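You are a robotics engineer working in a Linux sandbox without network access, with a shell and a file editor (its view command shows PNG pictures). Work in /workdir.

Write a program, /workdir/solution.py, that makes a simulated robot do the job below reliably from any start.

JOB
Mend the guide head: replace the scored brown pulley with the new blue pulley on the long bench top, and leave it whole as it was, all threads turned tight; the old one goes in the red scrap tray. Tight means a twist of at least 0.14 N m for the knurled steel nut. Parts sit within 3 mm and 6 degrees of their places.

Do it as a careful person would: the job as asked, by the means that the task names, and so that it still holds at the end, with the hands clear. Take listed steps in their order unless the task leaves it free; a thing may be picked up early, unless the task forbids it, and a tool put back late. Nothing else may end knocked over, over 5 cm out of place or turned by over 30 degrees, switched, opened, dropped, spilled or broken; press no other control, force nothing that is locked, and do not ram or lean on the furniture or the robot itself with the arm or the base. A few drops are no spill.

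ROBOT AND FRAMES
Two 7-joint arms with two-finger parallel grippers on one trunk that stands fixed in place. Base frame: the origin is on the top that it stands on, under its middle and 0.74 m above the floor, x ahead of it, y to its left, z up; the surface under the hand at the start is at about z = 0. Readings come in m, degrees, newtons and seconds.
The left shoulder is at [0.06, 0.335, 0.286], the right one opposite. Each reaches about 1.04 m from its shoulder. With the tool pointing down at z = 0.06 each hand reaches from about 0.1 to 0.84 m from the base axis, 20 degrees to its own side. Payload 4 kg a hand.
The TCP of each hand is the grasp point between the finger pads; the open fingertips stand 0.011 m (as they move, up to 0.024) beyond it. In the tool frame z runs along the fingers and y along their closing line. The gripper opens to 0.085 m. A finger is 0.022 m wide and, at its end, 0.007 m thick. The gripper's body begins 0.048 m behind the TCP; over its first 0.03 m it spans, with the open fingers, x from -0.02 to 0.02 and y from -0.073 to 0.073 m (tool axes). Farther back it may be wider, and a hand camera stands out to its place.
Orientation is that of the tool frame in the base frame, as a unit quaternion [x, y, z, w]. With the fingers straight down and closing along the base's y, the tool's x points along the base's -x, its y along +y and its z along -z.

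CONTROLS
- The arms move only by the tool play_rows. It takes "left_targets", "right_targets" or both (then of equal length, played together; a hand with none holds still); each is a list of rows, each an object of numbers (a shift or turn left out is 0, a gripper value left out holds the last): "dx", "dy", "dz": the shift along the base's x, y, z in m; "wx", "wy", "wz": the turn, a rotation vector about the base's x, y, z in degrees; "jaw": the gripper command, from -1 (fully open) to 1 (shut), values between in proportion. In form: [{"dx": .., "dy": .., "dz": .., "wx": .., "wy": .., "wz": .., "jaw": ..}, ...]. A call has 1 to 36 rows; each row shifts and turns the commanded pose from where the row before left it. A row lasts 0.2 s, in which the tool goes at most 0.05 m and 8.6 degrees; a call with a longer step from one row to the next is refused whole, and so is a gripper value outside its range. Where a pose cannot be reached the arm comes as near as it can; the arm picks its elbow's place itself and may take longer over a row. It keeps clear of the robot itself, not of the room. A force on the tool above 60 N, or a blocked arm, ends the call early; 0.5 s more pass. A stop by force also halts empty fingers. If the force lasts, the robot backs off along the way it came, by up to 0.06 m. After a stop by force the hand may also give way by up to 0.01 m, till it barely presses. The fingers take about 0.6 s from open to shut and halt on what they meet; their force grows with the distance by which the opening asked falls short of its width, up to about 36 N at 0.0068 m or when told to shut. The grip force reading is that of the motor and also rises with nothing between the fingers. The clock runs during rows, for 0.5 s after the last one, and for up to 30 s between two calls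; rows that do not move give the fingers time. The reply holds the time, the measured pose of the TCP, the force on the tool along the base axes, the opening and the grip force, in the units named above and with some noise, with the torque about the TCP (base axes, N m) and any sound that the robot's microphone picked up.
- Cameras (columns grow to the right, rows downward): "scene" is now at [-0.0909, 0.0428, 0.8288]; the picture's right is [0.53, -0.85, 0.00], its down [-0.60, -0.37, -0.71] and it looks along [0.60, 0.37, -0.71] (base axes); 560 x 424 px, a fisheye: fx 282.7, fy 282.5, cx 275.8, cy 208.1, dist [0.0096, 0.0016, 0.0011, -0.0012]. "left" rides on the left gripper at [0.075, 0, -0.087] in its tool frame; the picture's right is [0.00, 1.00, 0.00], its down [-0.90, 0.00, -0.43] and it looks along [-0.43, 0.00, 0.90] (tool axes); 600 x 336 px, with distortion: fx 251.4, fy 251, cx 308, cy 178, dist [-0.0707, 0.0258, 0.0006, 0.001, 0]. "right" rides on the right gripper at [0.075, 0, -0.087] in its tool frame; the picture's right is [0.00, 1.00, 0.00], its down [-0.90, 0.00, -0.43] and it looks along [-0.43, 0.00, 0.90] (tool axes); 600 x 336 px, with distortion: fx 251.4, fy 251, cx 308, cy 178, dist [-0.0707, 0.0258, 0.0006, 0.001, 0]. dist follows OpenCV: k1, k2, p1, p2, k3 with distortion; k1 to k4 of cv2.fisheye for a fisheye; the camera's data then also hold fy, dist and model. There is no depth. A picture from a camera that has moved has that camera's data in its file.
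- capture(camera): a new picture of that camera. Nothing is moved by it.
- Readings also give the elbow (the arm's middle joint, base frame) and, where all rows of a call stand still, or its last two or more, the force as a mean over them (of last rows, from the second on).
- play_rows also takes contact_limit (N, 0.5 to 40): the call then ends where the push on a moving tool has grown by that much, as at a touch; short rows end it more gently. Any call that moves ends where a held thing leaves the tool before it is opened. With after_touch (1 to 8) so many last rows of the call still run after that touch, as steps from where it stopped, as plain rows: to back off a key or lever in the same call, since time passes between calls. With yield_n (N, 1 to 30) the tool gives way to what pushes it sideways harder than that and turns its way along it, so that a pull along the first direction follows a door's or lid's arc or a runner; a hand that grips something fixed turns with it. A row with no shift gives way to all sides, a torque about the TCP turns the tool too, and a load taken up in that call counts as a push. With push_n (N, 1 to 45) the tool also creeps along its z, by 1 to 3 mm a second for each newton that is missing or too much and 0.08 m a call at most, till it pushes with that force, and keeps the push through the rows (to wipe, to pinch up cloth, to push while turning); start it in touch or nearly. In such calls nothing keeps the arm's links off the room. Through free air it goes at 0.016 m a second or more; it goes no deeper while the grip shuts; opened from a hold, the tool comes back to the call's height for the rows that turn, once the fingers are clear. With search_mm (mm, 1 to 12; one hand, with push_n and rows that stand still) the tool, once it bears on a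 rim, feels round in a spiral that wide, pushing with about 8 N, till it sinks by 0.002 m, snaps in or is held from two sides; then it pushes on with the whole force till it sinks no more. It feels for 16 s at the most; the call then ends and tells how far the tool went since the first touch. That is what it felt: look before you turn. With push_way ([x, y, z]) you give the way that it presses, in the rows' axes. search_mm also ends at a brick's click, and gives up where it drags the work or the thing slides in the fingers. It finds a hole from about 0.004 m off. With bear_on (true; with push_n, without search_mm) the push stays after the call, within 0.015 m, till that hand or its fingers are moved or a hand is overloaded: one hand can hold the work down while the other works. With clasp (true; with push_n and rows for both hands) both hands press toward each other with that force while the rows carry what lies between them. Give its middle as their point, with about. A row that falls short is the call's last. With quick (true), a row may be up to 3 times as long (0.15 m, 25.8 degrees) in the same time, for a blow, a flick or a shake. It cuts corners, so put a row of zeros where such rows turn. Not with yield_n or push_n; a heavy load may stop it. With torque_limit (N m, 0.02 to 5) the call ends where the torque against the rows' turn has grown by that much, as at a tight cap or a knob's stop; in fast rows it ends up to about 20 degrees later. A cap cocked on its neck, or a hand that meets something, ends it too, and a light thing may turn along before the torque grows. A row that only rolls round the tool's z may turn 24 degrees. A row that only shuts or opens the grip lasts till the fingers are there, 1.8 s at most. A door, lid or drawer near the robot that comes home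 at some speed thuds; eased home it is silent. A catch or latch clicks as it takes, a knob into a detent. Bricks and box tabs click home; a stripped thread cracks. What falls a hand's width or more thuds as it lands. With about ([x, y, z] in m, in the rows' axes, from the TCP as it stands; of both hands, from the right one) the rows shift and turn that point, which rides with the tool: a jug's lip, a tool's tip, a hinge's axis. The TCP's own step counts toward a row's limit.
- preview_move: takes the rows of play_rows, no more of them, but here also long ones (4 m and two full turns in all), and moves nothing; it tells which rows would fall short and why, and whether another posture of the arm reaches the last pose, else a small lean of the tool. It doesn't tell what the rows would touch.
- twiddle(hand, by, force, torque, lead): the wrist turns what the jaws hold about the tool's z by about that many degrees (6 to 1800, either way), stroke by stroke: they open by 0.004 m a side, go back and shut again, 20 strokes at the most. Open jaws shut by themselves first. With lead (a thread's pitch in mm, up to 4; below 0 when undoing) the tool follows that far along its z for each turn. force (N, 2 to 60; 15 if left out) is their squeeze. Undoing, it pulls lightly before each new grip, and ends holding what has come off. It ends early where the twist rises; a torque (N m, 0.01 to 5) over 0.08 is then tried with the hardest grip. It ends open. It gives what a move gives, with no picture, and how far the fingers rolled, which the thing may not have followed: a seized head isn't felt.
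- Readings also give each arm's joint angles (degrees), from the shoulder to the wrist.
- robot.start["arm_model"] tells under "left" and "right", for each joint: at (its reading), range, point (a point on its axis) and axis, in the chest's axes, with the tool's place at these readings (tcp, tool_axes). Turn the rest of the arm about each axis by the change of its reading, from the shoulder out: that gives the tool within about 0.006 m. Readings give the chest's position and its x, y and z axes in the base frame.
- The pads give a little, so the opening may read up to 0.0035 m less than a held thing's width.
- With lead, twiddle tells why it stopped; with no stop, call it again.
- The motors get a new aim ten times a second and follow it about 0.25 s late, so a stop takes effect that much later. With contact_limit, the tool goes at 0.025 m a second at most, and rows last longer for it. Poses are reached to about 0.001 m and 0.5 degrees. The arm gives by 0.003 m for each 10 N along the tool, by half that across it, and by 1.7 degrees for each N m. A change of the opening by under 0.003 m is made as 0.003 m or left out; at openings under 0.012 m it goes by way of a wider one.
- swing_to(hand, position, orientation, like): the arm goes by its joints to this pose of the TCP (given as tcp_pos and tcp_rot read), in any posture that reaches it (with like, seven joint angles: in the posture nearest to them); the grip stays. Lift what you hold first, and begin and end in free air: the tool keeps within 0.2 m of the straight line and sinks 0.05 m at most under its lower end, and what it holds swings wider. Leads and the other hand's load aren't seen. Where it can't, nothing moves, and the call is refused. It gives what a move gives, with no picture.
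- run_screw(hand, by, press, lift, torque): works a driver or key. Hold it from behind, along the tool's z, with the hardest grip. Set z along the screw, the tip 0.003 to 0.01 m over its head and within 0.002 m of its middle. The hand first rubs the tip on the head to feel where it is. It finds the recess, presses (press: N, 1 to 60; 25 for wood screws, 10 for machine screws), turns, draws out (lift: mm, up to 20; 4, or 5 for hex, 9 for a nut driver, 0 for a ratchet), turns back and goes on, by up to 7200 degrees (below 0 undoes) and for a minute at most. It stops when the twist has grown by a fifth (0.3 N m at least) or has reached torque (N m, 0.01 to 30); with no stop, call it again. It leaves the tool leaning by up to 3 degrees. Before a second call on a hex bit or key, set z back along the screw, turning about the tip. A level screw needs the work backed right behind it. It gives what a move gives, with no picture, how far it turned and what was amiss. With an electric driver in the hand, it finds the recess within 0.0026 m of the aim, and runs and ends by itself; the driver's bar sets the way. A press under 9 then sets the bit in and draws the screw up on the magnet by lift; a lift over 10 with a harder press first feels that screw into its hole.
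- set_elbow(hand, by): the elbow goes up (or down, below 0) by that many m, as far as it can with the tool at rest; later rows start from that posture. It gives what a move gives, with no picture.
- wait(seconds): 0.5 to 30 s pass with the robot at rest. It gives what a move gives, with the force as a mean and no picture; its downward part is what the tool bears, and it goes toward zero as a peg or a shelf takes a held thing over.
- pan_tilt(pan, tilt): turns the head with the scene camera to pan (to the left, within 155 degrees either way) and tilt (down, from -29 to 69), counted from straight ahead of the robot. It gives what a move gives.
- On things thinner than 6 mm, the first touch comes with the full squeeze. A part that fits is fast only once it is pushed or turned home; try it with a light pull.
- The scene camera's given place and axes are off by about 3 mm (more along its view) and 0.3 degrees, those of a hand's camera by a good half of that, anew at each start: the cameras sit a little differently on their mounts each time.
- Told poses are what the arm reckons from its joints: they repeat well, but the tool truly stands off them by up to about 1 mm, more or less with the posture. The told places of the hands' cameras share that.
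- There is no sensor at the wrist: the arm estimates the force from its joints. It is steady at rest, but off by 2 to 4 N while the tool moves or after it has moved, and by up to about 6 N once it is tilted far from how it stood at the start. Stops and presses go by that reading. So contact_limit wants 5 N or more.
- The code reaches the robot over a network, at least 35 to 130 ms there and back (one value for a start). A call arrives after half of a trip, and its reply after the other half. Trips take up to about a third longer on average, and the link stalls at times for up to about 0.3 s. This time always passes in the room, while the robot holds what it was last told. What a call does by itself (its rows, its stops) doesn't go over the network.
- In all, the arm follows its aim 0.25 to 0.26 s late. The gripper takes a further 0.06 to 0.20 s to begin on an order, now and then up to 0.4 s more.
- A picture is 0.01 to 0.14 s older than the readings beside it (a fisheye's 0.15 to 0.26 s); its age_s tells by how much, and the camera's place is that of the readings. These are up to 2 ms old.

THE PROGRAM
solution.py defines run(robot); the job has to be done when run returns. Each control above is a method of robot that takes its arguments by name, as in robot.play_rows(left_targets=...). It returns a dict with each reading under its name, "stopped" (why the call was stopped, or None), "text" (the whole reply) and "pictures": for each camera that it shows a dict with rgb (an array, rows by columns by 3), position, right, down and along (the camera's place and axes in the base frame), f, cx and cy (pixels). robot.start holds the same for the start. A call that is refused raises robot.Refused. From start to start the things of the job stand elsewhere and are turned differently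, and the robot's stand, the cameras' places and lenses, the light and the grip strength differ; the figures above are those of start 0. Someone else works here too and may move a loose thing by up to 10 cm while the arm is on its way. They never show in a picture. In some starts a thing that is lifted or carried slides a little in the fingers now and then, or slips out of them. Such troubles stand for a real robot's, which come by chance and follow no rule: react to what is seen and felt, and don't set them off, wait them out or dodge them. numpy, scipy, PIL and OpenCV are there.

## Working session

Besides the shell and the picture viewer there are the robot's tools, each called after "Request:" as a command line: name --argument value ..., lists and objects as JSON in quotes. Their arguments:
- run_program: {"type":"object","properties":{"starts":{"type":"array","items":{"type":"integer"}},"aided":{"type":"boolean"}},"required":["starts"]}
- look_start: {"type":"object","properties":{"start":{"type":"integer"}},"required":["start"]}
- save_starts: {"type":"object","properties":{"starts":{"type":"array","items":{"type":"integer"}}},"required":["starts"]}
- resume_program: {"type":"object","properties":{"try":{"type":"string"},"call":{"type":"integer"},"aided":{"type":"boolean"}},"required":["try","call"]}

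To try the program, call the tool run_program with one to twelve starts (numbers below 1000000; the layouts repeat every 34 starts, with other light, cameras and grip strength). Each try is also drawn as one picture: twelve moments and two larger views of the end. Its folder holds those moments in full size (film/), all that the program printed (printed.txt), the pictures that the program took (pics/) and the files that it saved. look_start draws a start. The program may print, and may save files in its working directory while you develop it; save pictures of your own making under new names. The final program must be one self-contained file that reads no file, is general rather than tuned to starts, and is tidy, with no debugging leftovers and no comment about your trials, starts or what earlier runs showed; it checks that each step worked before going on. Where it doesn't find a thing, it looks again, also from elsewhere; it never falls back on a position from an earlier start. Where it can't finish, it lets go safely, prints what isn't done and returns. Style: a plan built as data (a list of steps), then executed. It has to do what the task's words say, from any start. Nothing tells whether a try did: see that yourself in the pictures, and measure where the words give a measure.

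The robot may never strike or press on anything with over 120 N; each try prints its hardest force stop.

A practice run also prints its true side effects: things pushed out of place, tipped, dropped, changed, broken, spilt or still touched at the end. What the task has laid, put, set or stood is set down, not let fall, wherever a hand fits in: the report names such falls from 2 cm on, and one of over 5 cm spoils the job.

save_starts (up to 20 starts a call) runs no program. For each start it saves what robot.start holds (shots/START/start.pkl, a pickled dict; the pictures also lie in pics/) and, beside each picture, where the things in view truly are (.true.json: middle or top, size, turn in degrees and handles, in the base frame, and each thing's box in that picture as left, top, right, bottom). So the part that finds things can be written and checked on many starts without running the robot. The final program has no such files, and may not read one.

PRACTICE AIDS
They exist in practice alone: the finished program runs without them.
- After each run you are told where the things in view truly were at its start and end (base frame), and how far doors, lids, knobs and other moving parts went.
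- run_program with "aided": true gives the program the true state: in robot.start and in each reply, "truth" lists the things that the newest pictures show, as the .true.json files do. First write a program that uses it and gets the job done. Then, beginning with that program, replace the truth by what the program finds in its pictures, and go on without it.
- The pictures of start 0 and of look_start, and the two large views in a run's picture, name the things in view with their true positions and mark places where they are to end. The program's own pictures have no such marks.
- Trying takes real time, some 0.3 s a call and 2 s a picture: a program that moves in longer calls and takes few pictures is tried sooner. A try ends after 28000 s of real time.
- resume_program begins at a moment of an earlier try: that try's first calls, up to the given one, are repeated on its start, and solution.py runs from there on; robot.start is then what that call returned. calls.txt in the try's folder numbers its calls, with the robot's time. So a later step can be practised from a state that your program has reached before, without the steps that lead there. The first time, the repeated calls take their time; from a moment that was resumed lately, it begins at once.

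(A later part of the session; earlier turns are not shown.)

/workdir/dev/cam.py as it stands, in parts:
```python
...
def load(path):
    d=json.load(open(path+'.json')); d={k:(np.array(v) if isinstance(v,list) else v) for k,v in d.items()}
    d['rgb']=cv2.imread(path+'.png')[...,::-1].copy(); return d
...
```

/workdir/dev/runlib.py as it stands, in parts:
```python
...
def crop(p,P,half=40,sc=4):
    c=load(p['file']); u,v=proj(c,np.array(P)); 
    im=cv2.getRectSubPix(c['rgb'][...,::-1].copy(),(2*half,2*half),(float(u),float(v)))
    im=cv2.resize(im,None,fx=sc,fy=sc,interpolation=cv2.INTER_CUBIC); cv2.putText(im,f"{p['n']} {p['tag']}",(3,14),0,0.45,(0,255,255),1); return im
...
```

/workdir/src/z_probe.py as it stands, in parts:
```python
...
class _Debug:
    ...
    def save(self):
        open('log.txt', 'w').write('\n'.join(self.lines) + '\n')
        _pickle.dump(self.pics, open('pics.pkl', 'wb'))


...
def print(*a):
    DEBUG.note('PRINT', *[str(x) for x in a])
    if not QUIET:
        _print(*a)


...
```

View /workdir/dev/spacers.png

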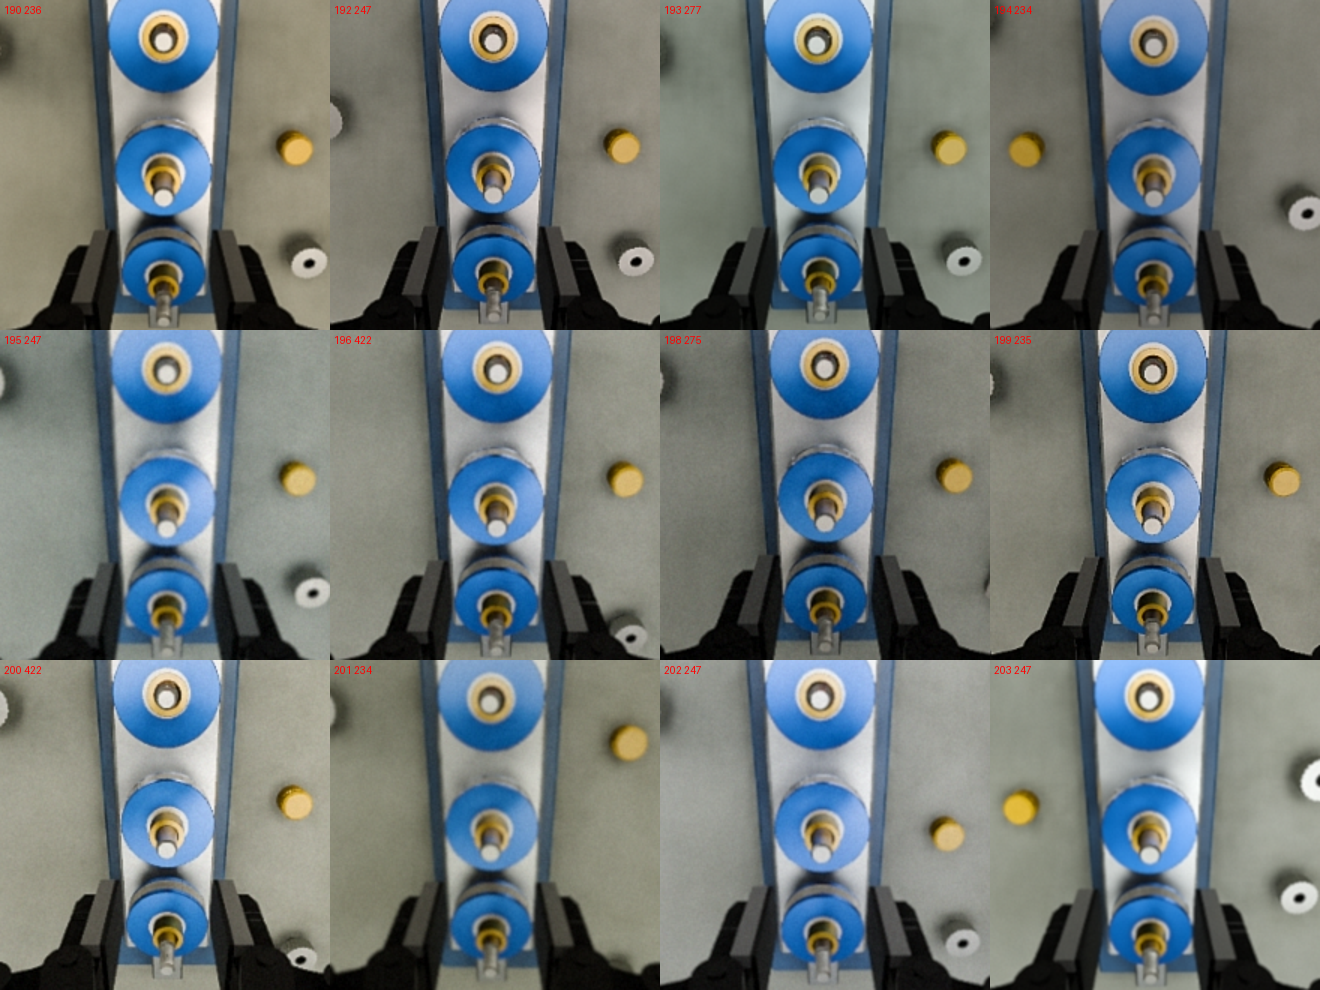

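```bash
cd /workdir; cmp solution.py dev/fallback3.py && cmp solution.py runs/040_start190/solution.py && echo same; grep -nE "^(import|from) " solution.py; grep -nE "truth|pickle|np\.load|imread|imwrite|\bopen\(" solution.py; grep -nE "#" solution.py | grep -v -- '-----' | sed -E 's/^([0-9]+):.*#/\1 #/' | cut -c1-110
```

```text
same
6:import re
7:from contextlib import suppress
8:from dataclasses import dataclass, field, replace
9:from functools import cached_property, lru_cache
10:from heapq import heapify, heappop, heappush
11:from itertools import chain, islice, product, takewhile
13:import cv2
14:import numpy as np
15:from scipy.optimize import least_squares
16:from scipy.spatial.transform import Rotation
83 # how far its long sides lean in, per unit of height
147 # height of its underside when it is fitted
148 # how far above its underside the fingertips hold it
149 # circles on its upper face, as (offset along it, diameter)
150 # circles on its lower face
151 # diameter and height of a narrower foot
152 # how far its rims show below its upper face
153 # how far above its seat it rests when it is merely put on
208 # a wedge on its leaning face
210 # from the head to the back of the bench, where the hand keeps out
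222 # -1 near, 0 middle, 1 far
223 # or 'loose', 'held', 'lost', 'scrapped'
244 # of the head; its x runs to the far end
327 # where it stands clear
330 # how far the arm yields along the tool for each newton
331 # the hand camera's place in the tool frame
394 # the forearm, as the tool sees it
807 # How freely a part is shifted and turned to fit the pictures.
811 # how far two things may seem to reach into each other
976 # of its lines that lie on edges
977 # how much of it has the right colour
1063 # how far above a grip the hand waits and looks
1064 # how much wider than a part the fingers open
1065 # how far a part is drawn out of a tight place
1068 # how far from level a part may be set down and still settle as meant
1076 # of the part between the fingers
1077 # the lean at which to set the part down again
1078 # how far from upright it will then be
1079 # whether it holds an upright part squarely by its middle
1107 # the held part's centre and axes in the tool frame
1108 # poses that did not work out
1123 # -- room and routes
1227 # -- taking hold
1341 # -- setting down
1429 # how the camera sits off its told place and axes
1471 # -- the things that stand on the bench
1520 # -- the parts
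1579 # height of a part's underside when it is brought over its axle
1580 # N m, the rise of torque that ends a long stroke
1581 # N m, the 0.14 that is asked and a margin for the measurement
1582 # the opening for the way back between two strokes
1602 # -- what the steps share
1609 # a single view often fails on a toppled part
1630 # this grip does not right it: that was a bad place
1715 # -- the steps
1809 # a stop may turn the nut back a little, so end without one
```

Request:
run_program --starts '[204,205,206,207,208,209,210,211,212,213,214,215]'

```text
start 204: the program ran to its end; ended at 746 s after 355 calls; force stops 0; side effects: none; picture: runs/041_start204/film.png
truly, at the start (base frame, m): blue pulley middle [0.379, 0.393, 0.039], turned -135.0 degrees; brass spacer middle [0.379, 0.393, 0.054], turned -135.0 degrees; blue pulley middle [0.369, 0.272, 0.009], turned 59.0 degrees; brass spacer middle [0.332, 0.346, 0.054], turned -135.0 degrees; blue pulley middle [0.286, 0.3, 0.039], turned -135.0 degrees; brass spacer middle [0.286, 0.3, 0.054], turned -135.0 degrees; black bridge bar middle [0.332, 0.346, 0.065], turned -135.0 degrees; knurled steel nut middle [0.379, 0.393, 0.078], turned -135.0 degrees; knurled steel nut middle [0.286, 0.3, 0.078], turned -135.0 degrees; yellow axle cap middle [0.332, 0.346, 0.077], turned -135.0 degrees; scored brown pulley middle [0.332, 0.346, 0.039], turned -135.0 degrees; head scrap top [0.544, 0.502, 0.004], turned -135.0 degrees; red scrap tray middle [0.544, 0.502, 0.018], turned -135.0 degrees; leaflet middle [0.55, 0.148, 0.133], turned -131.0 degrees
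truly, at the end (base frame, m): blue pulley middle [0.379, 0.393, 0.039], turned -135.0 degrees; blue pulley middle [0.333, 0.346, 0.039], turned 134.0 degrees; blue pulley middle [0.286, 0.3, 0.039], turned -135.0 degrees; brass spacer middle [0.286, 0.3, 0.054], turned -135.0 degrees; black bridge bar middle [0.333, 0.346, 0.065], turned -135.0 degrees; knurled steel nut middle [0.379, 0.393, 0.078], turned -57.0 degrees; knurled steel nut middle [0.286, 0.3, 0.078], turned -53.0 degrees; yellow axle cap middle [0.332, 0.346, 0.077], turned -133.0 degrees; scored brown pulley middle [0.545, 0.502, 0.013], turned 165.0 degrees; head scrap top [0.544, 0.502, 0.004], turned -135.0 degrees; leaflet middle [0.55, 0.148, 0.133], turned -131.0 degrees; red scrap tray middle [0.544, 0.502, 0.018], turned -135.0 degrees
The guide head is mended.

start 205: the program ran to its end; ended at 780 s after 364 calls; force stops 0; side effects: none; picture: runs/041_start205/film.png
truly, at the start (base frame, m): blue pulley middle [0.379, 0.393, 0.039], turned -135.0 degrees; blue pulley middle [0.178, 0.313, 0.009], turned 118.0 degrees; blue pulley middle [0.286, 0.3, 0.039], turned -135.0 degrees; black bridge bar middle [0.332, 0.346, 0.065], turned -135.0 degrees; knurled steel nut middle [0.379, 0.393, 0.078], turned -135.0 degrees; knurled steel nut middle [0.286, 0.3, 0.078], turned -135.0 degrees; yellow axle cap middle [0.332, 0.346, 0.077], turned -135.0 degrees; scored brown pulley middle [0.332, 0.346, 0.039], turned -135.0 degrees; head scrap top [0.544, 0.502, 0.004], turned -135.0 degrees; red scrap tray middle [0.544, 0.502, 0.018], turned -135.0 degrees; leaflet middle [0.55, 0.167, 0.133], turned -123.0 degrees
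truly, at the end (base frame, m): blue pulley middle [0.379, 0.393, 0.039], turned -135.0 degrees; blue pulley middle [0.332, 0.346, 0.039], turned -152.0 degrees; blue pulley middle [0.286, 0.3, 0.039], turned -135.0 degrees; brass spacer middle [0.286, 0.3, 0.054], turned -135.0 degrees; black bridge bar middle [0.332, 0.347, 0.065], turned -135.0 degrees; knurled steel nut middle [0.379, 0.393, 0.078], turned -43.0 degrees; knurled steel nut middle [0.286, 0.3, 0.078], turned -55.0 degrees; yellow axle cap middle [0.332, 0.346, 0.077], turned -134.0 degrees; scored brown pulley middle [0.542, 0.503, 0.013], turned 165.0 degrees; head scrap top [0.544, 0.502, 0.004], turned -135.0 degrees; leaflet middle [0.55, 0.167, 0.133], turned -123.0 degrees; red scrap tray middle [0.544, 0.502, 0.018], turned -135.0 degrees
The guide head is mended.

start 206: the program ran to its end; ended at 883 s after 411 calls; force stops 0; side effects: none; picture: runs/041_start206/film.png
truly, at the start (base frame, m): blue pulley middle [0.379, 0.393, 0.039], turned -135.0 degrees; blue pulley middle [0.058, 0.207, 0.009], turned -137.0 degrees; blue pulley middle [0.286, 0.3, 0.039], turned -135.0 degrees; black bridge bar middle [0.332, 0.346, 0.065], turned -135.0 degrees; knurled steel nut middle [0.379, 0.393, 0.078], turned -135.0 degrees; knurled steel nut middle [0.286, 0.3, 0.078], turned -135.0 degrees; yellow axle cap middle [0.332, 0.346, 0.077], turned -135.0 degrees; scored brown pulley middle [0.332, 0.346, 0.039], turned -135.0 degrees; head scrap top [0.544, 0.502, 0.004], turned -135.0 degrees; leaflet middle [0.434, 0.113, 0.133], turned -127.0 degrees; red scrap tray middle [0.544, 0.502, 0.018], turned -135.0 degrees
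truly, at the end (base frame, m): blue pulley middle [0.379, 0.393, 0.039], turned -135.0 degrees; blue pulley middle [0.332, 0.346, 0.039], turned -60.0 degrees; blue pulley middle [0.286, 0.3, 0.039], turned -135.0 degrees; black bridge bar middle [0.332, 0.346, 0.065], turned -135.0 degrees; knurled steel nut middle [0.379, 0.393, 0.078], turned -53.0 degrees; knurled steel nut middle [0.286, 0.3, 0.078], turned -54.0 degrees; yellow axle cap middle [0.332, 0.346, 0.077], turned -118.0 degrees; scored brown pulley middle [0.545, 0.502, 0.013], turned 165.0 degrees; head scrap top [0.544, 0.502, 0.004], turned -135.0 degrees; leaflet middle [0.434, 0.113, 0.133], turned -127.0 degrees; red scrap tray middle [0.544, 0.502, 0.018], turned -135.0 degrees
the far nut slipped out of the fingers
The guide head is mended.

start 207: the program ran to its end; ended at 750 s after 368 calls; force stops 0; side effects: none; picture: runs/041_start207/film.png
truly, at the start (base frame, m): blue pulley middle [0.379, 0.393, 0.039], turned -135.0 degrees; brass spacer middle [0.379, 0.393, 0.054], turned -135.0 degrees; blue pulley middle [0.206, 0.334, 0.009], turned 44.0 degrees; brass spacer middle [0.332, 0.346, 0.054], turned -135.0 degrees; blue pulley middle [0.286, 0.3, 0.039], turned -135.0 degrees; brass spacer middle [0.286, 0.3, 0.054], turned -135.0 degrees; black bridge bar middle [0.332, 0.346, 0.065], turned -135.0 degrees; knurled steel nut middle [0.379, 0.393, 0.078], turned -135.0 degrees; knurled steel nut middle [0.286, 0.3, 0.078], turned -135.0 degrees; yellow axle cap middle [0.332, 0.346, 0.077], turned -135.0 degrees; scored brown pulley middle [0.332, 0.346, 0.039], turned -135.0 degrees; head scrap top [0.544, 0.502, 0.004], turned -135.0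 degrees; leaflet middle [0.431, 0.081, 0.133], turned -124.0 degrees; red scrap tray middle [0.544, 0.502, 0.018], turned -135.0 degrees
truly, at the end (base frame, m): blue pulley middle [0.379, 0.393, 0.039], turned -135.0 degrees; blue pulley middle [0.332, 0.346, 0.039], turned 14.0 degrees; blue pulley middle [0.286, 0.3, 0.039], turned -135.0 degrees; brass spacer middle [0.286, 0.3, 0.054], turned -135.0 degrees; black bridge bar middle [0.332, 0.346, 0.065], turned -135.0 degrees; knurled steel nut middle [0.379, 0.393, 0.078], turned -56.0 degrees; knurled steel nut middle [0.286, 0.3, 0.078], turned -54.0 degrees; yellow axle cap middle [0.332, 0.346, 0.077], turned -136.0 degrees; scored brown pulley middle [0.543, 0.5, 0.013], turned 165.0 degrees; head scrap top [0.544, 0.502, 0.004], turned -135.0 degrees; leaflet middle [0.431, 0.081, 0.133], turned -124.0 degrees; red scrap tray middle [0.544, 0.502, 0.018], turned -135.0 degrees
The guide head is mended.

start 208: the program ran to its end; ended at 1536 s after 827 calls; force stops 0; side effects: none; picture: runs/041_start208/film.png
truly, at the start (base frame, m): blue pulley middle [0.379, 0.393, 0.039], turned -135.0 degrees; blue pulley middle [0.302, 0.461, 0.009], turned -68.0 degrees; blue pulley middle [0.286, 0.3, 0.039], turned -135.0 degrees; brass spacer middle [0.286, 0.3, 0.054], turned -135.0 degrees; black bridge bar middle [0.332, 0.346, 0.065], turned -135.0 degrees; knurled steel nut middle [0.379, 0.393, 0.078], turned -135.0 degrees; knurled steel nut middle [0.286, 0.3, 0.078], turned -135.0 degrees; yellow axle cap middle [0.332, 0.346, 0.077], turned -135.0 degrees; scored brown pulley middle [0.332, 0.346, 0.039], turned -135.0 degrees; head scrap top [0.544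, 0.502, 0.004], turned -135.0 degrees; leaflet middle [0.424, 0.115, 0.133], turned -133.0 degrees; red scrap tray middle [0.544, 0.502, 0.018], turned -135.0 degrees
truly, at the end (base frame, m): blue pulley middle [0.379, 0.393, 0.039], turned -135.0 degrees; blue pulley middle [0.332, 0.347, 0.039], turned -68.0 degrees; blue pulley middle [0.286, 0.3, 0.039], turned -135.0 degrees; brass spacer middle [0.286, 0.3, 0.054], turned -135.0 degrees; black bridge bar middle [0.332, 0.347, 0.065], turned -135.0 degrees; knurled steel nut middle [0.379, 0.393, 0.078], turned -60.0 degrees; knurled steel nut middle [0.286, 0.3, 0.078], turned 0.0 degrees; yellow axle cap middle [0.332, 0.346, 0.077], turned -120.0 degrees; scored brown pulley middle [0.546, 0.503, 0.013], turned 165.0 degrees; head scrap top [0.544, 0.502, 0.004], turned -135.0 degrees; leaflet middle [0.425, 0.114, 0.133], turned -133.0 degrees; red scrap tray middle [0.544, 0.502, 0.018], turned -135.0 degrees
the cap slipped out of the fingers
the cap slipped out of the fingers
the fingers did not find the cap
the cap slipped out of the fingers
the near nut slipped out of the fingers
the near nut slipped out of the fingers
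The guide head is mended.

start 209: the program ran to its end; ended at 805 s after 390 calls; force stops 0; side effects: none; picture: runs/041_start209/film.png
truly, at the start (base frame, m): blue pulley middle [0.379, 0.393, 0.039], turned -135.0 degrees; blue pulley middle [0.187, 0.337, 0.009], turned -26.0 degrees; blue pulley middle [0.286, 0.3, 0.039], turned -135.0 degrees; brass spacer middle [0.286, 0.3, 0.054], turned -135.0 degrees; black bridge bar middle [0.332, 0.346, 0.065], turned -135.0 degrees; knurled steel nut middle [0.379, 0.393, 0.078], turned -135.0 degrees; knurled steel nut middle [0.286, 0.3, 0.078], turned -135.0 degrees; yellow axle cap middle [0.332, 0.346, 0.077], turned -135.0 degrees; scored brown pulley middle [0.332, 0.346, 0.039], turned -135.0 degrees; head scrap top [0.317, 0.476, 0.004], turned 54.0 degrees; leaflet middle [0.569, 0.223, 0.133], turned -142.0 degrees; red scrap tray middle [0.317, 0.476, 0.018], turned 54.0 degrees
truly, at the end (base frame, m): blue pulley middle [0.379, 0.393, 0.039], turned -135.0 degrees; blue pulley middle [0.333, 0.346, 0.039], turned 64.0 degrees; blue pulley middle [0.286, 0.3, 0.039], turned -135.0 degrees; brass spacer middle [0.286, 0.3, 0.054], turned -135.0 degrees; black bridge bar middle [0.333, 0.346, 0.065], turned -135.0 degrees; knurled steel nut middle [0.379, 0.393, 0.078], turned -104.0 degrees; knurled steel nut middle [0.286, 0.3, 0.078], turned -46.0 degrees; yellow axle cap middle [0.332, 0.346, 0.077], turned -134.0 degrees; scored brown pulley middle [0.317, 0.475, 0.013], turned -180.0 degrees; head scrap top [0.317, 0.476, 0.004], turned 54.0 degrees; red scrap tray middle [0.317, 0.476, 0.018], turned 54.0 degrees; leaflet middle [0.569, 0.223, 0.133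], turned -142.0 degrees
the fingers did not find the far nut
The guide head is mended.

start 210: the program ran to its end; ended at 760 s after 367 calls; force stops 0; side effects: none; picture: runs/041_start210/film.png
truly, at the start (base frame, m): blue pulley middle [0.379, 0.393, 0.039], turned -135.0 degrees; blue pulley middle [0.23, 0.387, 0.009], turned 38.0 degrees; blue pulley middle [0.286, 0.3, 0.039], turned -135.0 degrees; black bridge bar middle [0.332, 0.346, 0.065], turned -135.0 degrees; knurled steel nut middle [0.379, 0.393, 0.078], turned -135.0 degrees; knurled steel nut middle [0.286, 0.3, 0.078], turned -135.0 degrees; yellow axle cap middle [0.332, 0.346, 0.077], turned -135.0 degrees; scored brown pulley middle [0.332, 0.346, 0.039], turned -135.0 degrees; head scrap top [0.544, 0.502, 0.004], turned -135.0 degrees; red scrap tray middle [0.544, 0.502, 0.018], turned -135.0 degrees; leaflet middle [0.577, 0.207, 0.133], turned -128.0 degrees
truly, at the end (base frame, m): blue pulley middle [0.379, 0.393, 0.039], turned -135.0 degrees; blue pulley middle [0.333, 0.346, 0.039], turned 53.0 degrees; blue pulley middle [0.286, 0.3, 0.039], turned -135.0 degrees; black bridge bar middle [0.332, 0.346, 0.065], turned -135.0 degrees; knurled steel nut middle [0.379, 0.393, 0.078], turned -53.0 degrees; knurled steel nut middle [0.286, 0.3, 0.078], turned -52.0 degrees; yellow axle cap middle [0.332, 0.346, 0.077], turned -136.0 degrees; scored brown pulley middle [0.543, 0.502, 0.013], turned 165.0 degrees; head scrap top [0.544, 0.502, 0.004], turned -135.0 degrees; leaflet middle [0.577, 0.207, 0.133], turned -128.0 degrees; red scrap tray middle [0.544, 0.502, 0.018], turned -135.0 degrees
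The guide head is mended.

start 211: the program ran to its end; ended at 741 s after 353 calls; force stops 0; side effects: none; picture: runs/041_start211/film.png
truly, at the start (base frame, m): blue pulley middle [0.414, 0.429, 0.039], turned -135.0 degrees; blue pulley middle [0.34, 0.252, 0.009], turned -5.0 degrees; blue pulley middle [0.321, 0.335, 0.039], turned -135.0 degrees; brass spacer middle [0.321, 0.335, 0.054], turned -135.0 degrees; black bridge bar middle [0.368, 0.382, 0.065], turned -135.0 degrees; knurled steel nut middle [0.414, 0.429, 0.078], turned -135.0 degrees; knurled steel nut middle [0.321, 0.335, 0.078], turned -135.0 degrees; yellow axle cap middle [0.368, 0.382, 0.077], turned -135.0 degrees; scored brown pulley middle [0.368, 0.382, 0.039], turned -135.0 degrees; head scrap top [0.58, 0.537, 0.004], turned -135.0 degrees; red scrap tray middle [0.58, 0.537, 0.018], turned -135.0 degrees; leaflet middle [0.586, 0.218, 0.133], turned -150.0 degrees
truly, at the end (base frame, m): blue pulley middle [0.414, 0.429, 0.039], turned -135.0 degrees; blue pulley middle [0.368, 0.381, 0.039], turned -80.0 degrees; blue pulley middle [0.321, 0.335, 0.039], turned -135.0 degrees; brass spacer middle [0.321, 0.335, 0.054], turned -135.0 degrees; black bridge bar middle [0.368, 0.382, 0.065], turned -135.0 degrees; knurled steel nut middle [0.414, 0.429, 0.078], turned -46.0 degrees; knurled steel nut middle [0.321, 0.335, 0.078], turned -45.0 degrees; yellow axle cap middle [0.368, 0.382, 0.077], turned -135.0 degrees; scored brown pulley middle [0.578, 0.538, 0.013], turned -75.0 degrees; head scrap top [0.58, 0.537, 0.004], turned -135.0 degrees; leaflet middle [0.586, 0.218, 0.133], turned -150.0 degrees; red scrap tray middle [0.58,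 0.537, 0.018], turned -135.0 degrees
The guide head is mended.

start 212: the program ran to its end; ended at 806 s after 392 calls; force stops 0; side effects: none; picture: runs/041_start212/film.png
truly, at the start (base frame, m): blue pulley middle [0.379, 0.393, 0.039], turned -135.0 degrees; blue pulley middle [0.445, 0.349, 0.009], turned -106.0 degrees; blue pulley middle [0.286, 0.3, 0.039], turned -135.0 degrees; black bridge bar middle [0.332, 0.346, 0.065], turned -135.0 degrees; knurled steel nut middle [0.379, 0.393, 0.078], turned -135.0 degrees; knurled steel nut middle [0.286, 0.3, 0.078], turned -135.0 degrees; yellow axle cap middle [0.332, 0.346, 0.077], turned -135.0 degrees; scored brown pulley middle [0.332, 0.346, 0.039], turned -135.0 degrees; head scrap top [0.544, 0.502, 0.004], turned -135.0 degrees; leaflet middle [0.509, 0.165, 0.133], turned -131.0 degrees; red scrap tray middle [0.544, 0.502, 0.018], turned -135.0 degrees
truly, at the end (base frame, m): blue pulley middle [0.379, 0.393, 0.039], turned -135.0 degrees; blue pulley middle [0.332, 0.346, 0.039], turned -31.0 degrees; blue pulley middle [0.286, 0.3, 0.039], turned -135.0 degrees; brass spacer middle [0.286, 0.3, 0.054], turned -135.0 degrees; black bridge bar middle [0.333, 0.346, 0.065], turned -135.0 degrees; knurled steel nut middle [0.379, 0.393, 0.078], turned -63.0 degrees; knurled steel nut middle [0.286, 0.3, 0.078], turned -56.0 degrees; yellow axle cap middle [0.332, 0.346, 0.077], turned -134.0 degrees; scored brown pulley middle [0.546, 0.502, 0.013], turned 165.0 degrees; head scrap top [0.544, 0.502, 0.004], turned -135.0 degrees; leaflet middle [0.509, 0.165, 0.133], turned -131.0 degrees; red scrap tray middle [0.544, 0.502, 0.018], turned -135.0 degrees
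the fingers did not find the spacer
The guide head is mended.

start 213: the program ran to its end; ended at 1199 s after 607 calls; force stops 0; side effects: none; picture: runs/041_start213/film.png
truly, at the start (base frame, m): blue pulley middle [0.414, 0.429, 0.039], turned -135.0 degrees; blue pulley middle [0.12, 0.252, 0.009], turned -130.0 degrees; blue pulley middle [0.321, 0.335, 0.039], turned -135.0 degrees; brass spacer middle [0.321, 0.335, 0.054], turned -135.0 degrees; black bridge bar middle [0.368, 0.382, 0.065], turned -135.0 degrees; knurled steel nut middle [0.414, 0.429, 0.078], turned -135.0 degrees; knurled steel nut middle [0.321, 0.335, 0.078], turned -135.0 degrees; yellow axle cap middle [0.368, 0.382, 0.077], turned -135.0 degrees; scored brown pulley middle [0.368, 0.382, 0.039], turned -135.0 degrees; head scrap top [0.58, 0.537, 0.004], turned -135.0 degrees; leaflet middle [0.443, 0.177, 0.133], turned -117.0 degrees; red scrap tray middle [0.58, 0.537, 0.018], turned -135.0 degrees
truly, at the end (base frame, m): blue pulley middle [0.414, 0.429, 0.039], turned -135.0 degrees; blue pulley middle [0.368, 0.382, 0.039], turned -40.0 degrees; blue pulley middle [0.321, 0.335, 0.039], turned -135.0 degrees; brass spacer middle [0.321, 0.335, 0.054], turned -135.0 degrees; black bridge bar middle [0.368, 0.382, 0.065], turned -135.0 degrees; knurled steel nut middle [0.414, 0.429, 0.078], turned 84.0 degrees; knurled steel nut middle [0.321, 0.335, 0.078], turned -53.0 degrees; yellow axle cap middle [0.368, 0.382, 0.077], turned -135.0 degrees; scored brown pulley middle [0.579, 0.538, 0.013], turned 165.0 degrees; head scrap top [0.58, 0.537, 0.004], turned -135.0 degrees; leaflet middle [0.443, 0.177, 0.133], turned -117.0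 degrees; red scrap tray middle [0.58, 0.537, 0.018], turned -135.0 degrees
the far nut slipped out of the fingers
the far nut slipped out of the fingers
The guide head is mended.

start 214: the program ran to its end; ended at 982 s after 402 calls; force stops 0; side effects: none; picture: runs/041_start214/film.png
truly, at the start (base frame, m): blue pulley middle [0.344, 0.429, 0.039], turned -135.0 degrees; brass spacer middle [0.344, 0.429, 0.054], turned -135.0 degrees; blue pulley middle [0.376, 0.354, 0.009], turned 120.0 degrees; brass spacer middle [0.297, 0.382, 0.054], turned -135.0 degrees; blue pulley middle [0.25, 0.335, 0.039], turned -135.0 degrees; brass spacer middle [0.25, 0.335, 0.054], turned -135.0 degrees; black bridge bar middle [0.297, 0.382, 0.065], turned -135.0 degrees; knurled steel nut middle [0.344, 0.429, 0.078], turned -135.0 degrees; knurled steel nut middle [0.25, 0.335, 0.078], turned -135.0 degrees; yellow axle cap middle [0.297, 0.382, 0.077], turned -135.0 degrees; scored brown pulley middle [0.297, 0.382, 0.039], turned -135.0 degrees; head scrap top [0.509, 0.537, 0.004], turned -135.0 degrees; red scrap tray middle [0.509, 0.537, 0.018], turned -135.0 degrees; leaflet middle [0.494, 0.168, 0.133], turned -123.0 degrees
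truly, at the end (base frame, m): blue pulley middle [0.344, 0.429, 0.039], turned -135.0 degrees; blue pulley middle [0.297, 0.382, 0.039], turned -90.0 degrees; blue pulley middle [0.25, 0.335, 0.039], turned -135.0 degrees; brass spacer middle [0.25, 0.335, 0.054], turned -135.0 degrees; black bridge bar middle [0.296, 0.382, 0.065], turned -135.0 degrees; knurled steel nut middle [0.344, 0.429, 0.078], turned -63.0 degrees; knurled steel nut middle [0.25, 0.335, 0.078], turned -105.0 degrees; yellow axle cap middle [0.297, 0.382, 0.077], turned -135.0 degrees; scored brown pulley middle [0.506, 0.538, 0.013], turned -75.0 degrees; head scrap top [0.509, 0.537, 0.004], turned -135.0 degrees; leaflet middle [0.494, 0.168, 0.133], turned -123.0 degrees; red scrap tray middle [0.509, 0.537, 0.018], turned -135.0 degrees
The guide head is mended.

start 215: the program ran to its end; ended at 819 s after 391 calls; force stops 0; side effects: none; picture: runs/041_start215/film.png
truly, at the start (base frame, m): blue pulley middle [0.379, 0.393, 0.039], turned -135.0 degrees; blue pulley middle [0.267, 0.472, 0.009], turned 86.0 degrees; blue pulley middle [0.286, 0.3, 0.039], turned -135.0 degrees; brass spacer middle [0.286, 0.3, 0.054], turned -135.0 degrees; black bridge bar middle [0.332, 0.346, 0.065], turned -135.0 degrees; knurled steel nut middle [0.379, 0.393, 0.078], turned -135.0 degrees; knurled steel nut middle [0.286, 0.3, 0.078], turned -135.0 degrees; yellow axle cap middle [0.332, 0.346, 0.077], turned -135.0 degrees; scored brown pulley middle [0.332, 0.346, 0.039], turned -135.0 degrees; head scrap top [0.544, 0.502, 0.004], turned -135.0 degrees; leaflet middle [0.533, 0.153, 0.133], turned -130.0 degrees; red scrap tray middle [0.544, 0.502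, 0.018], turned -135.0 degrees
truly, at the end (base frame, m): blue pulley middle [0.379, 0.393, 0.039], turned -135.0 degrees; blue pulley middle [0.332, 0.346, 0.039], turned 88.0 degrees; blue pulley middle [0.286, 0.3, 0.039], turned -135.0 degrees; brass spacer middle [0.286, 0.3, 0.054], turned -135.0 degrees; black bridge bar middle [0.333, 0.346, 0.065], turned -135.0 degrees; knurled steel nut middle [0.379, 0.393, 0.078], turned -49.0 degrees; knurled steel nut middle [0.286, 0.3, 0.078], turned -50.0 degrees; yellow axle cap middle [0.332, 0.346, 0.077], turned -134.0 degrees; scored brown pulley middle [0.546, 0.503, 0.013], turned -80.0 degrees; head scrap top [0.544, 0.502, 0.004], turned -135.0 degrees; leaflet middle [0.533, 0.153, 0.133], turned -130.0 degrees; red scrap tray middle [0.544, 0.502, 0.018], turned -135.0 degrees
the old pulley slipped out of the fingers
The guide head is mended.
```

```bash
cd /workdir; cmp solution.py runs/041_start204/solution.py && cmp solution.py runs/040_start190/solution.py && echo "solution.py unchanged"; python3 - <<'E'
import glob,json,numpy as np
from PIL import Image, ImageDraw
dirs=sorted(glob.glob('runs/041_start*'))
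W=Image.new('RGB',(4*300,3*300))
for i,d in enumerate(dirs):
    s=int(d.split('start')[1]); c=np.array({211:[0.368,0.382],213:[0.368,0.382],214:[0.297,0.382]}.get(s,[0.3325,0.3465]))
    rows=[]
    for j in sorted(glob.glob(d+'/pics/*_left.json'),key=lambda j:int(j.split('/')[-1].split('_')[0])):
        J=json.load(open(j)); p=np.array(J['position']); a=np.array(J['along']); dn=np.array(J['down'])
        tz=0.904*a-0.428*dn; tx=-0.428*a-0.904*dn
        tcp=p-0.075*tx+0.087*tz
        if np.hypot(*(tcp[:2]-c))<0.01 and abs(tcp[2]-0.1435)<0.003: rows.append(j)
    if not rows: print(s,'no picture'); continue
    j=rows[-1]
    im=Image.open(j.replace('.json','.png')).convert('RGB').crop((198,50,418,270)).resize((300,300))
    ImageDraw.Draw(im).text((4,4),f"{s} {j.split('/')[-1][:3]}",fill=(255,0,0)); W.paste(im,(300*(i%4),300*(i//4)))
W.save('dev/spacers41.png')
E
for d in runs/04[01]_start*; do echo "$d slips=$(grep -c slipped $d/printed.txt) missed=$(grep -cE 'did not find|not where it was' $d/printed.txt) other=$(grep -vcE 'slipped|did not find|not where it was|is mended' $d/printed.txt)"; done | grep -v 'slips=0 missed=0 other=0'; cat runs/04[01]_start*/printed.txt | grep -c slipped
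```

```text
solution.py unchanged
runs/040_start192 slips=0 missed=1 other=0
runs/040_start193 slips=1 missed=0 other=0
runs/040_start196 slips=2 missed=0 other=0
runs/040_start198 slips=3 missed=0 other=0
runs/040_start199 slips=0 missed=1 other=0
runs/040_start200 slips=1 missed=1 other=1
runs/041_start206 slips=1 missed=0 other=0
runs/041_start208 slips=5 missed=1 other=0
runs/041_start209 slips=0 missed=1 other=0
runs/041_start212 slips=0 missed=1 other=0
runs/041_start213 slips=2 missed=0 other=0
runs/041_start215 slips=1 missed=0 other=0
16
```

View /workdir/dev/spacers41.png

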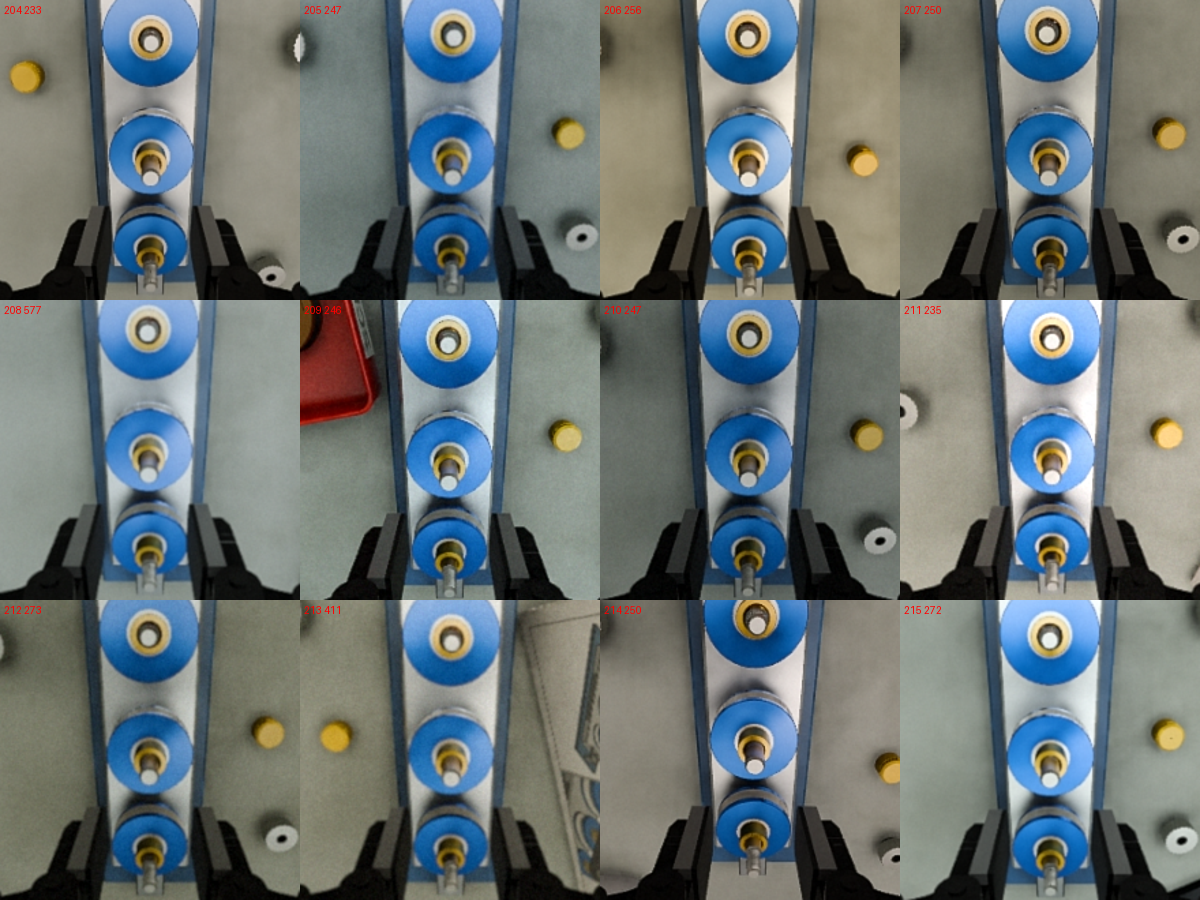

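View /workdir/runs/041_start208/film.png

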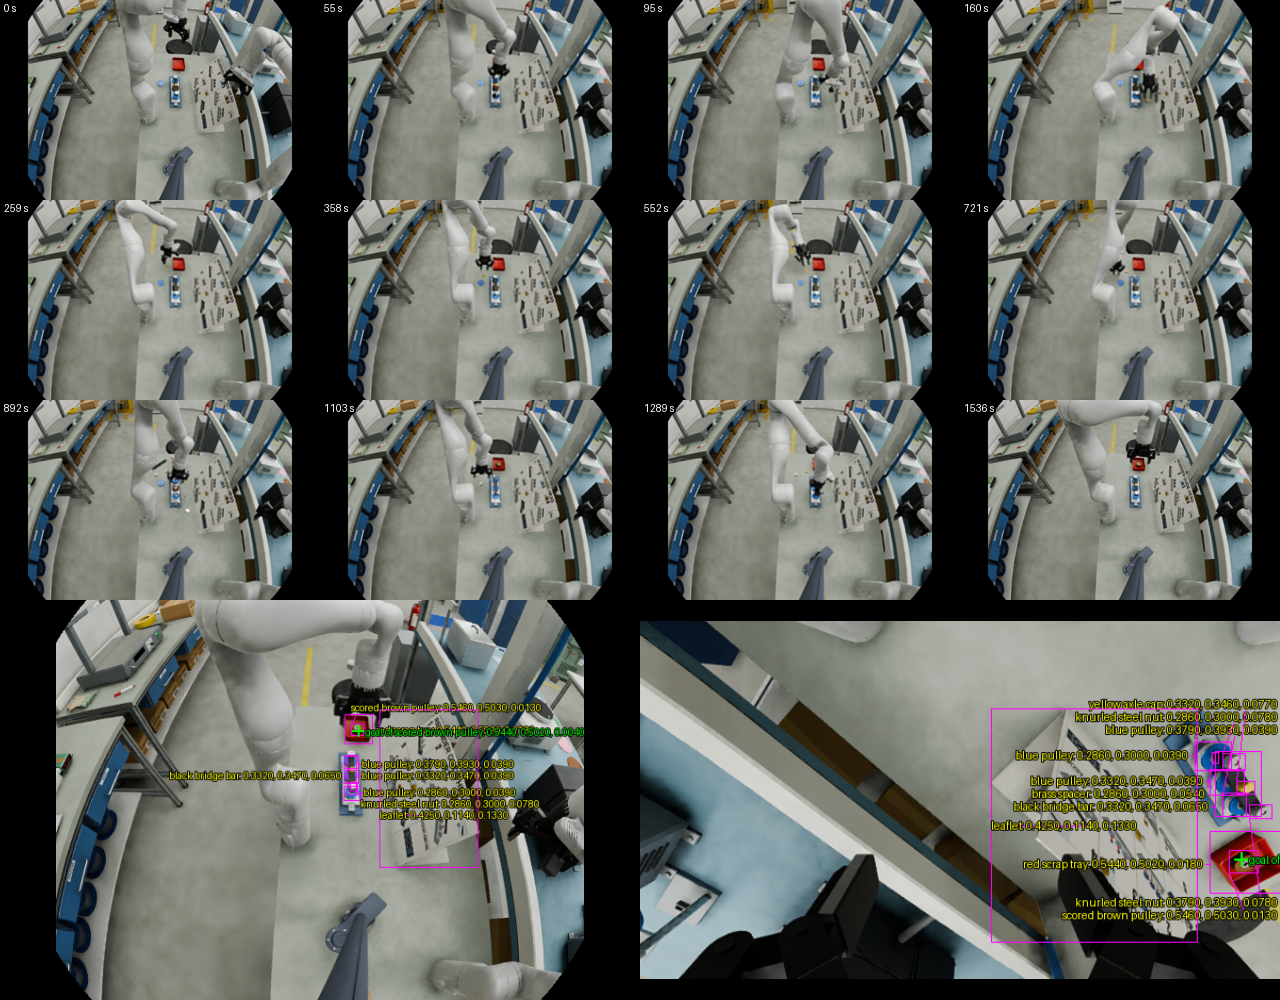

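View /workdir/runs/041_start215/film.png

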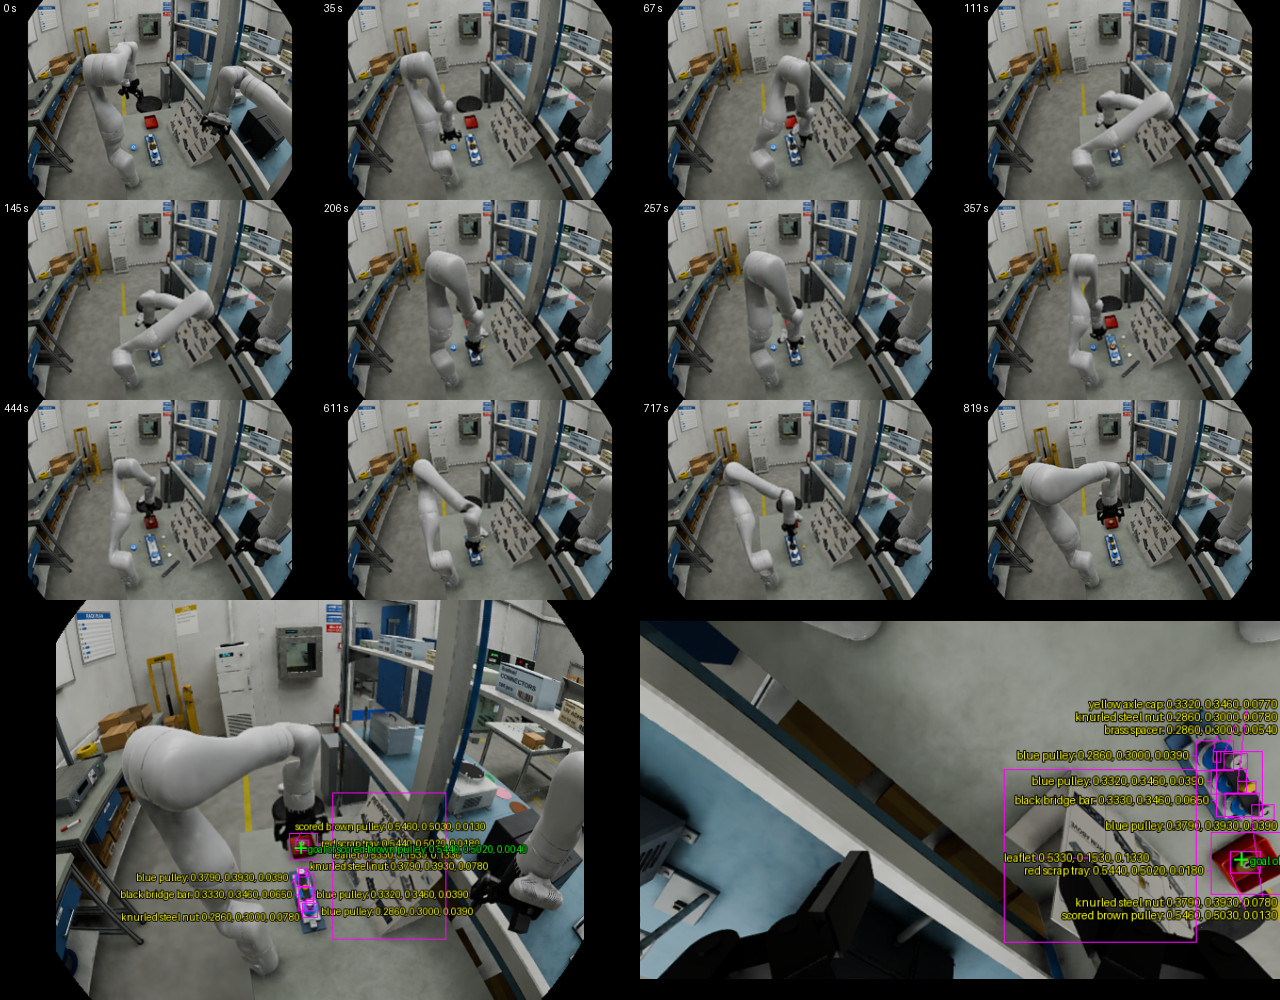

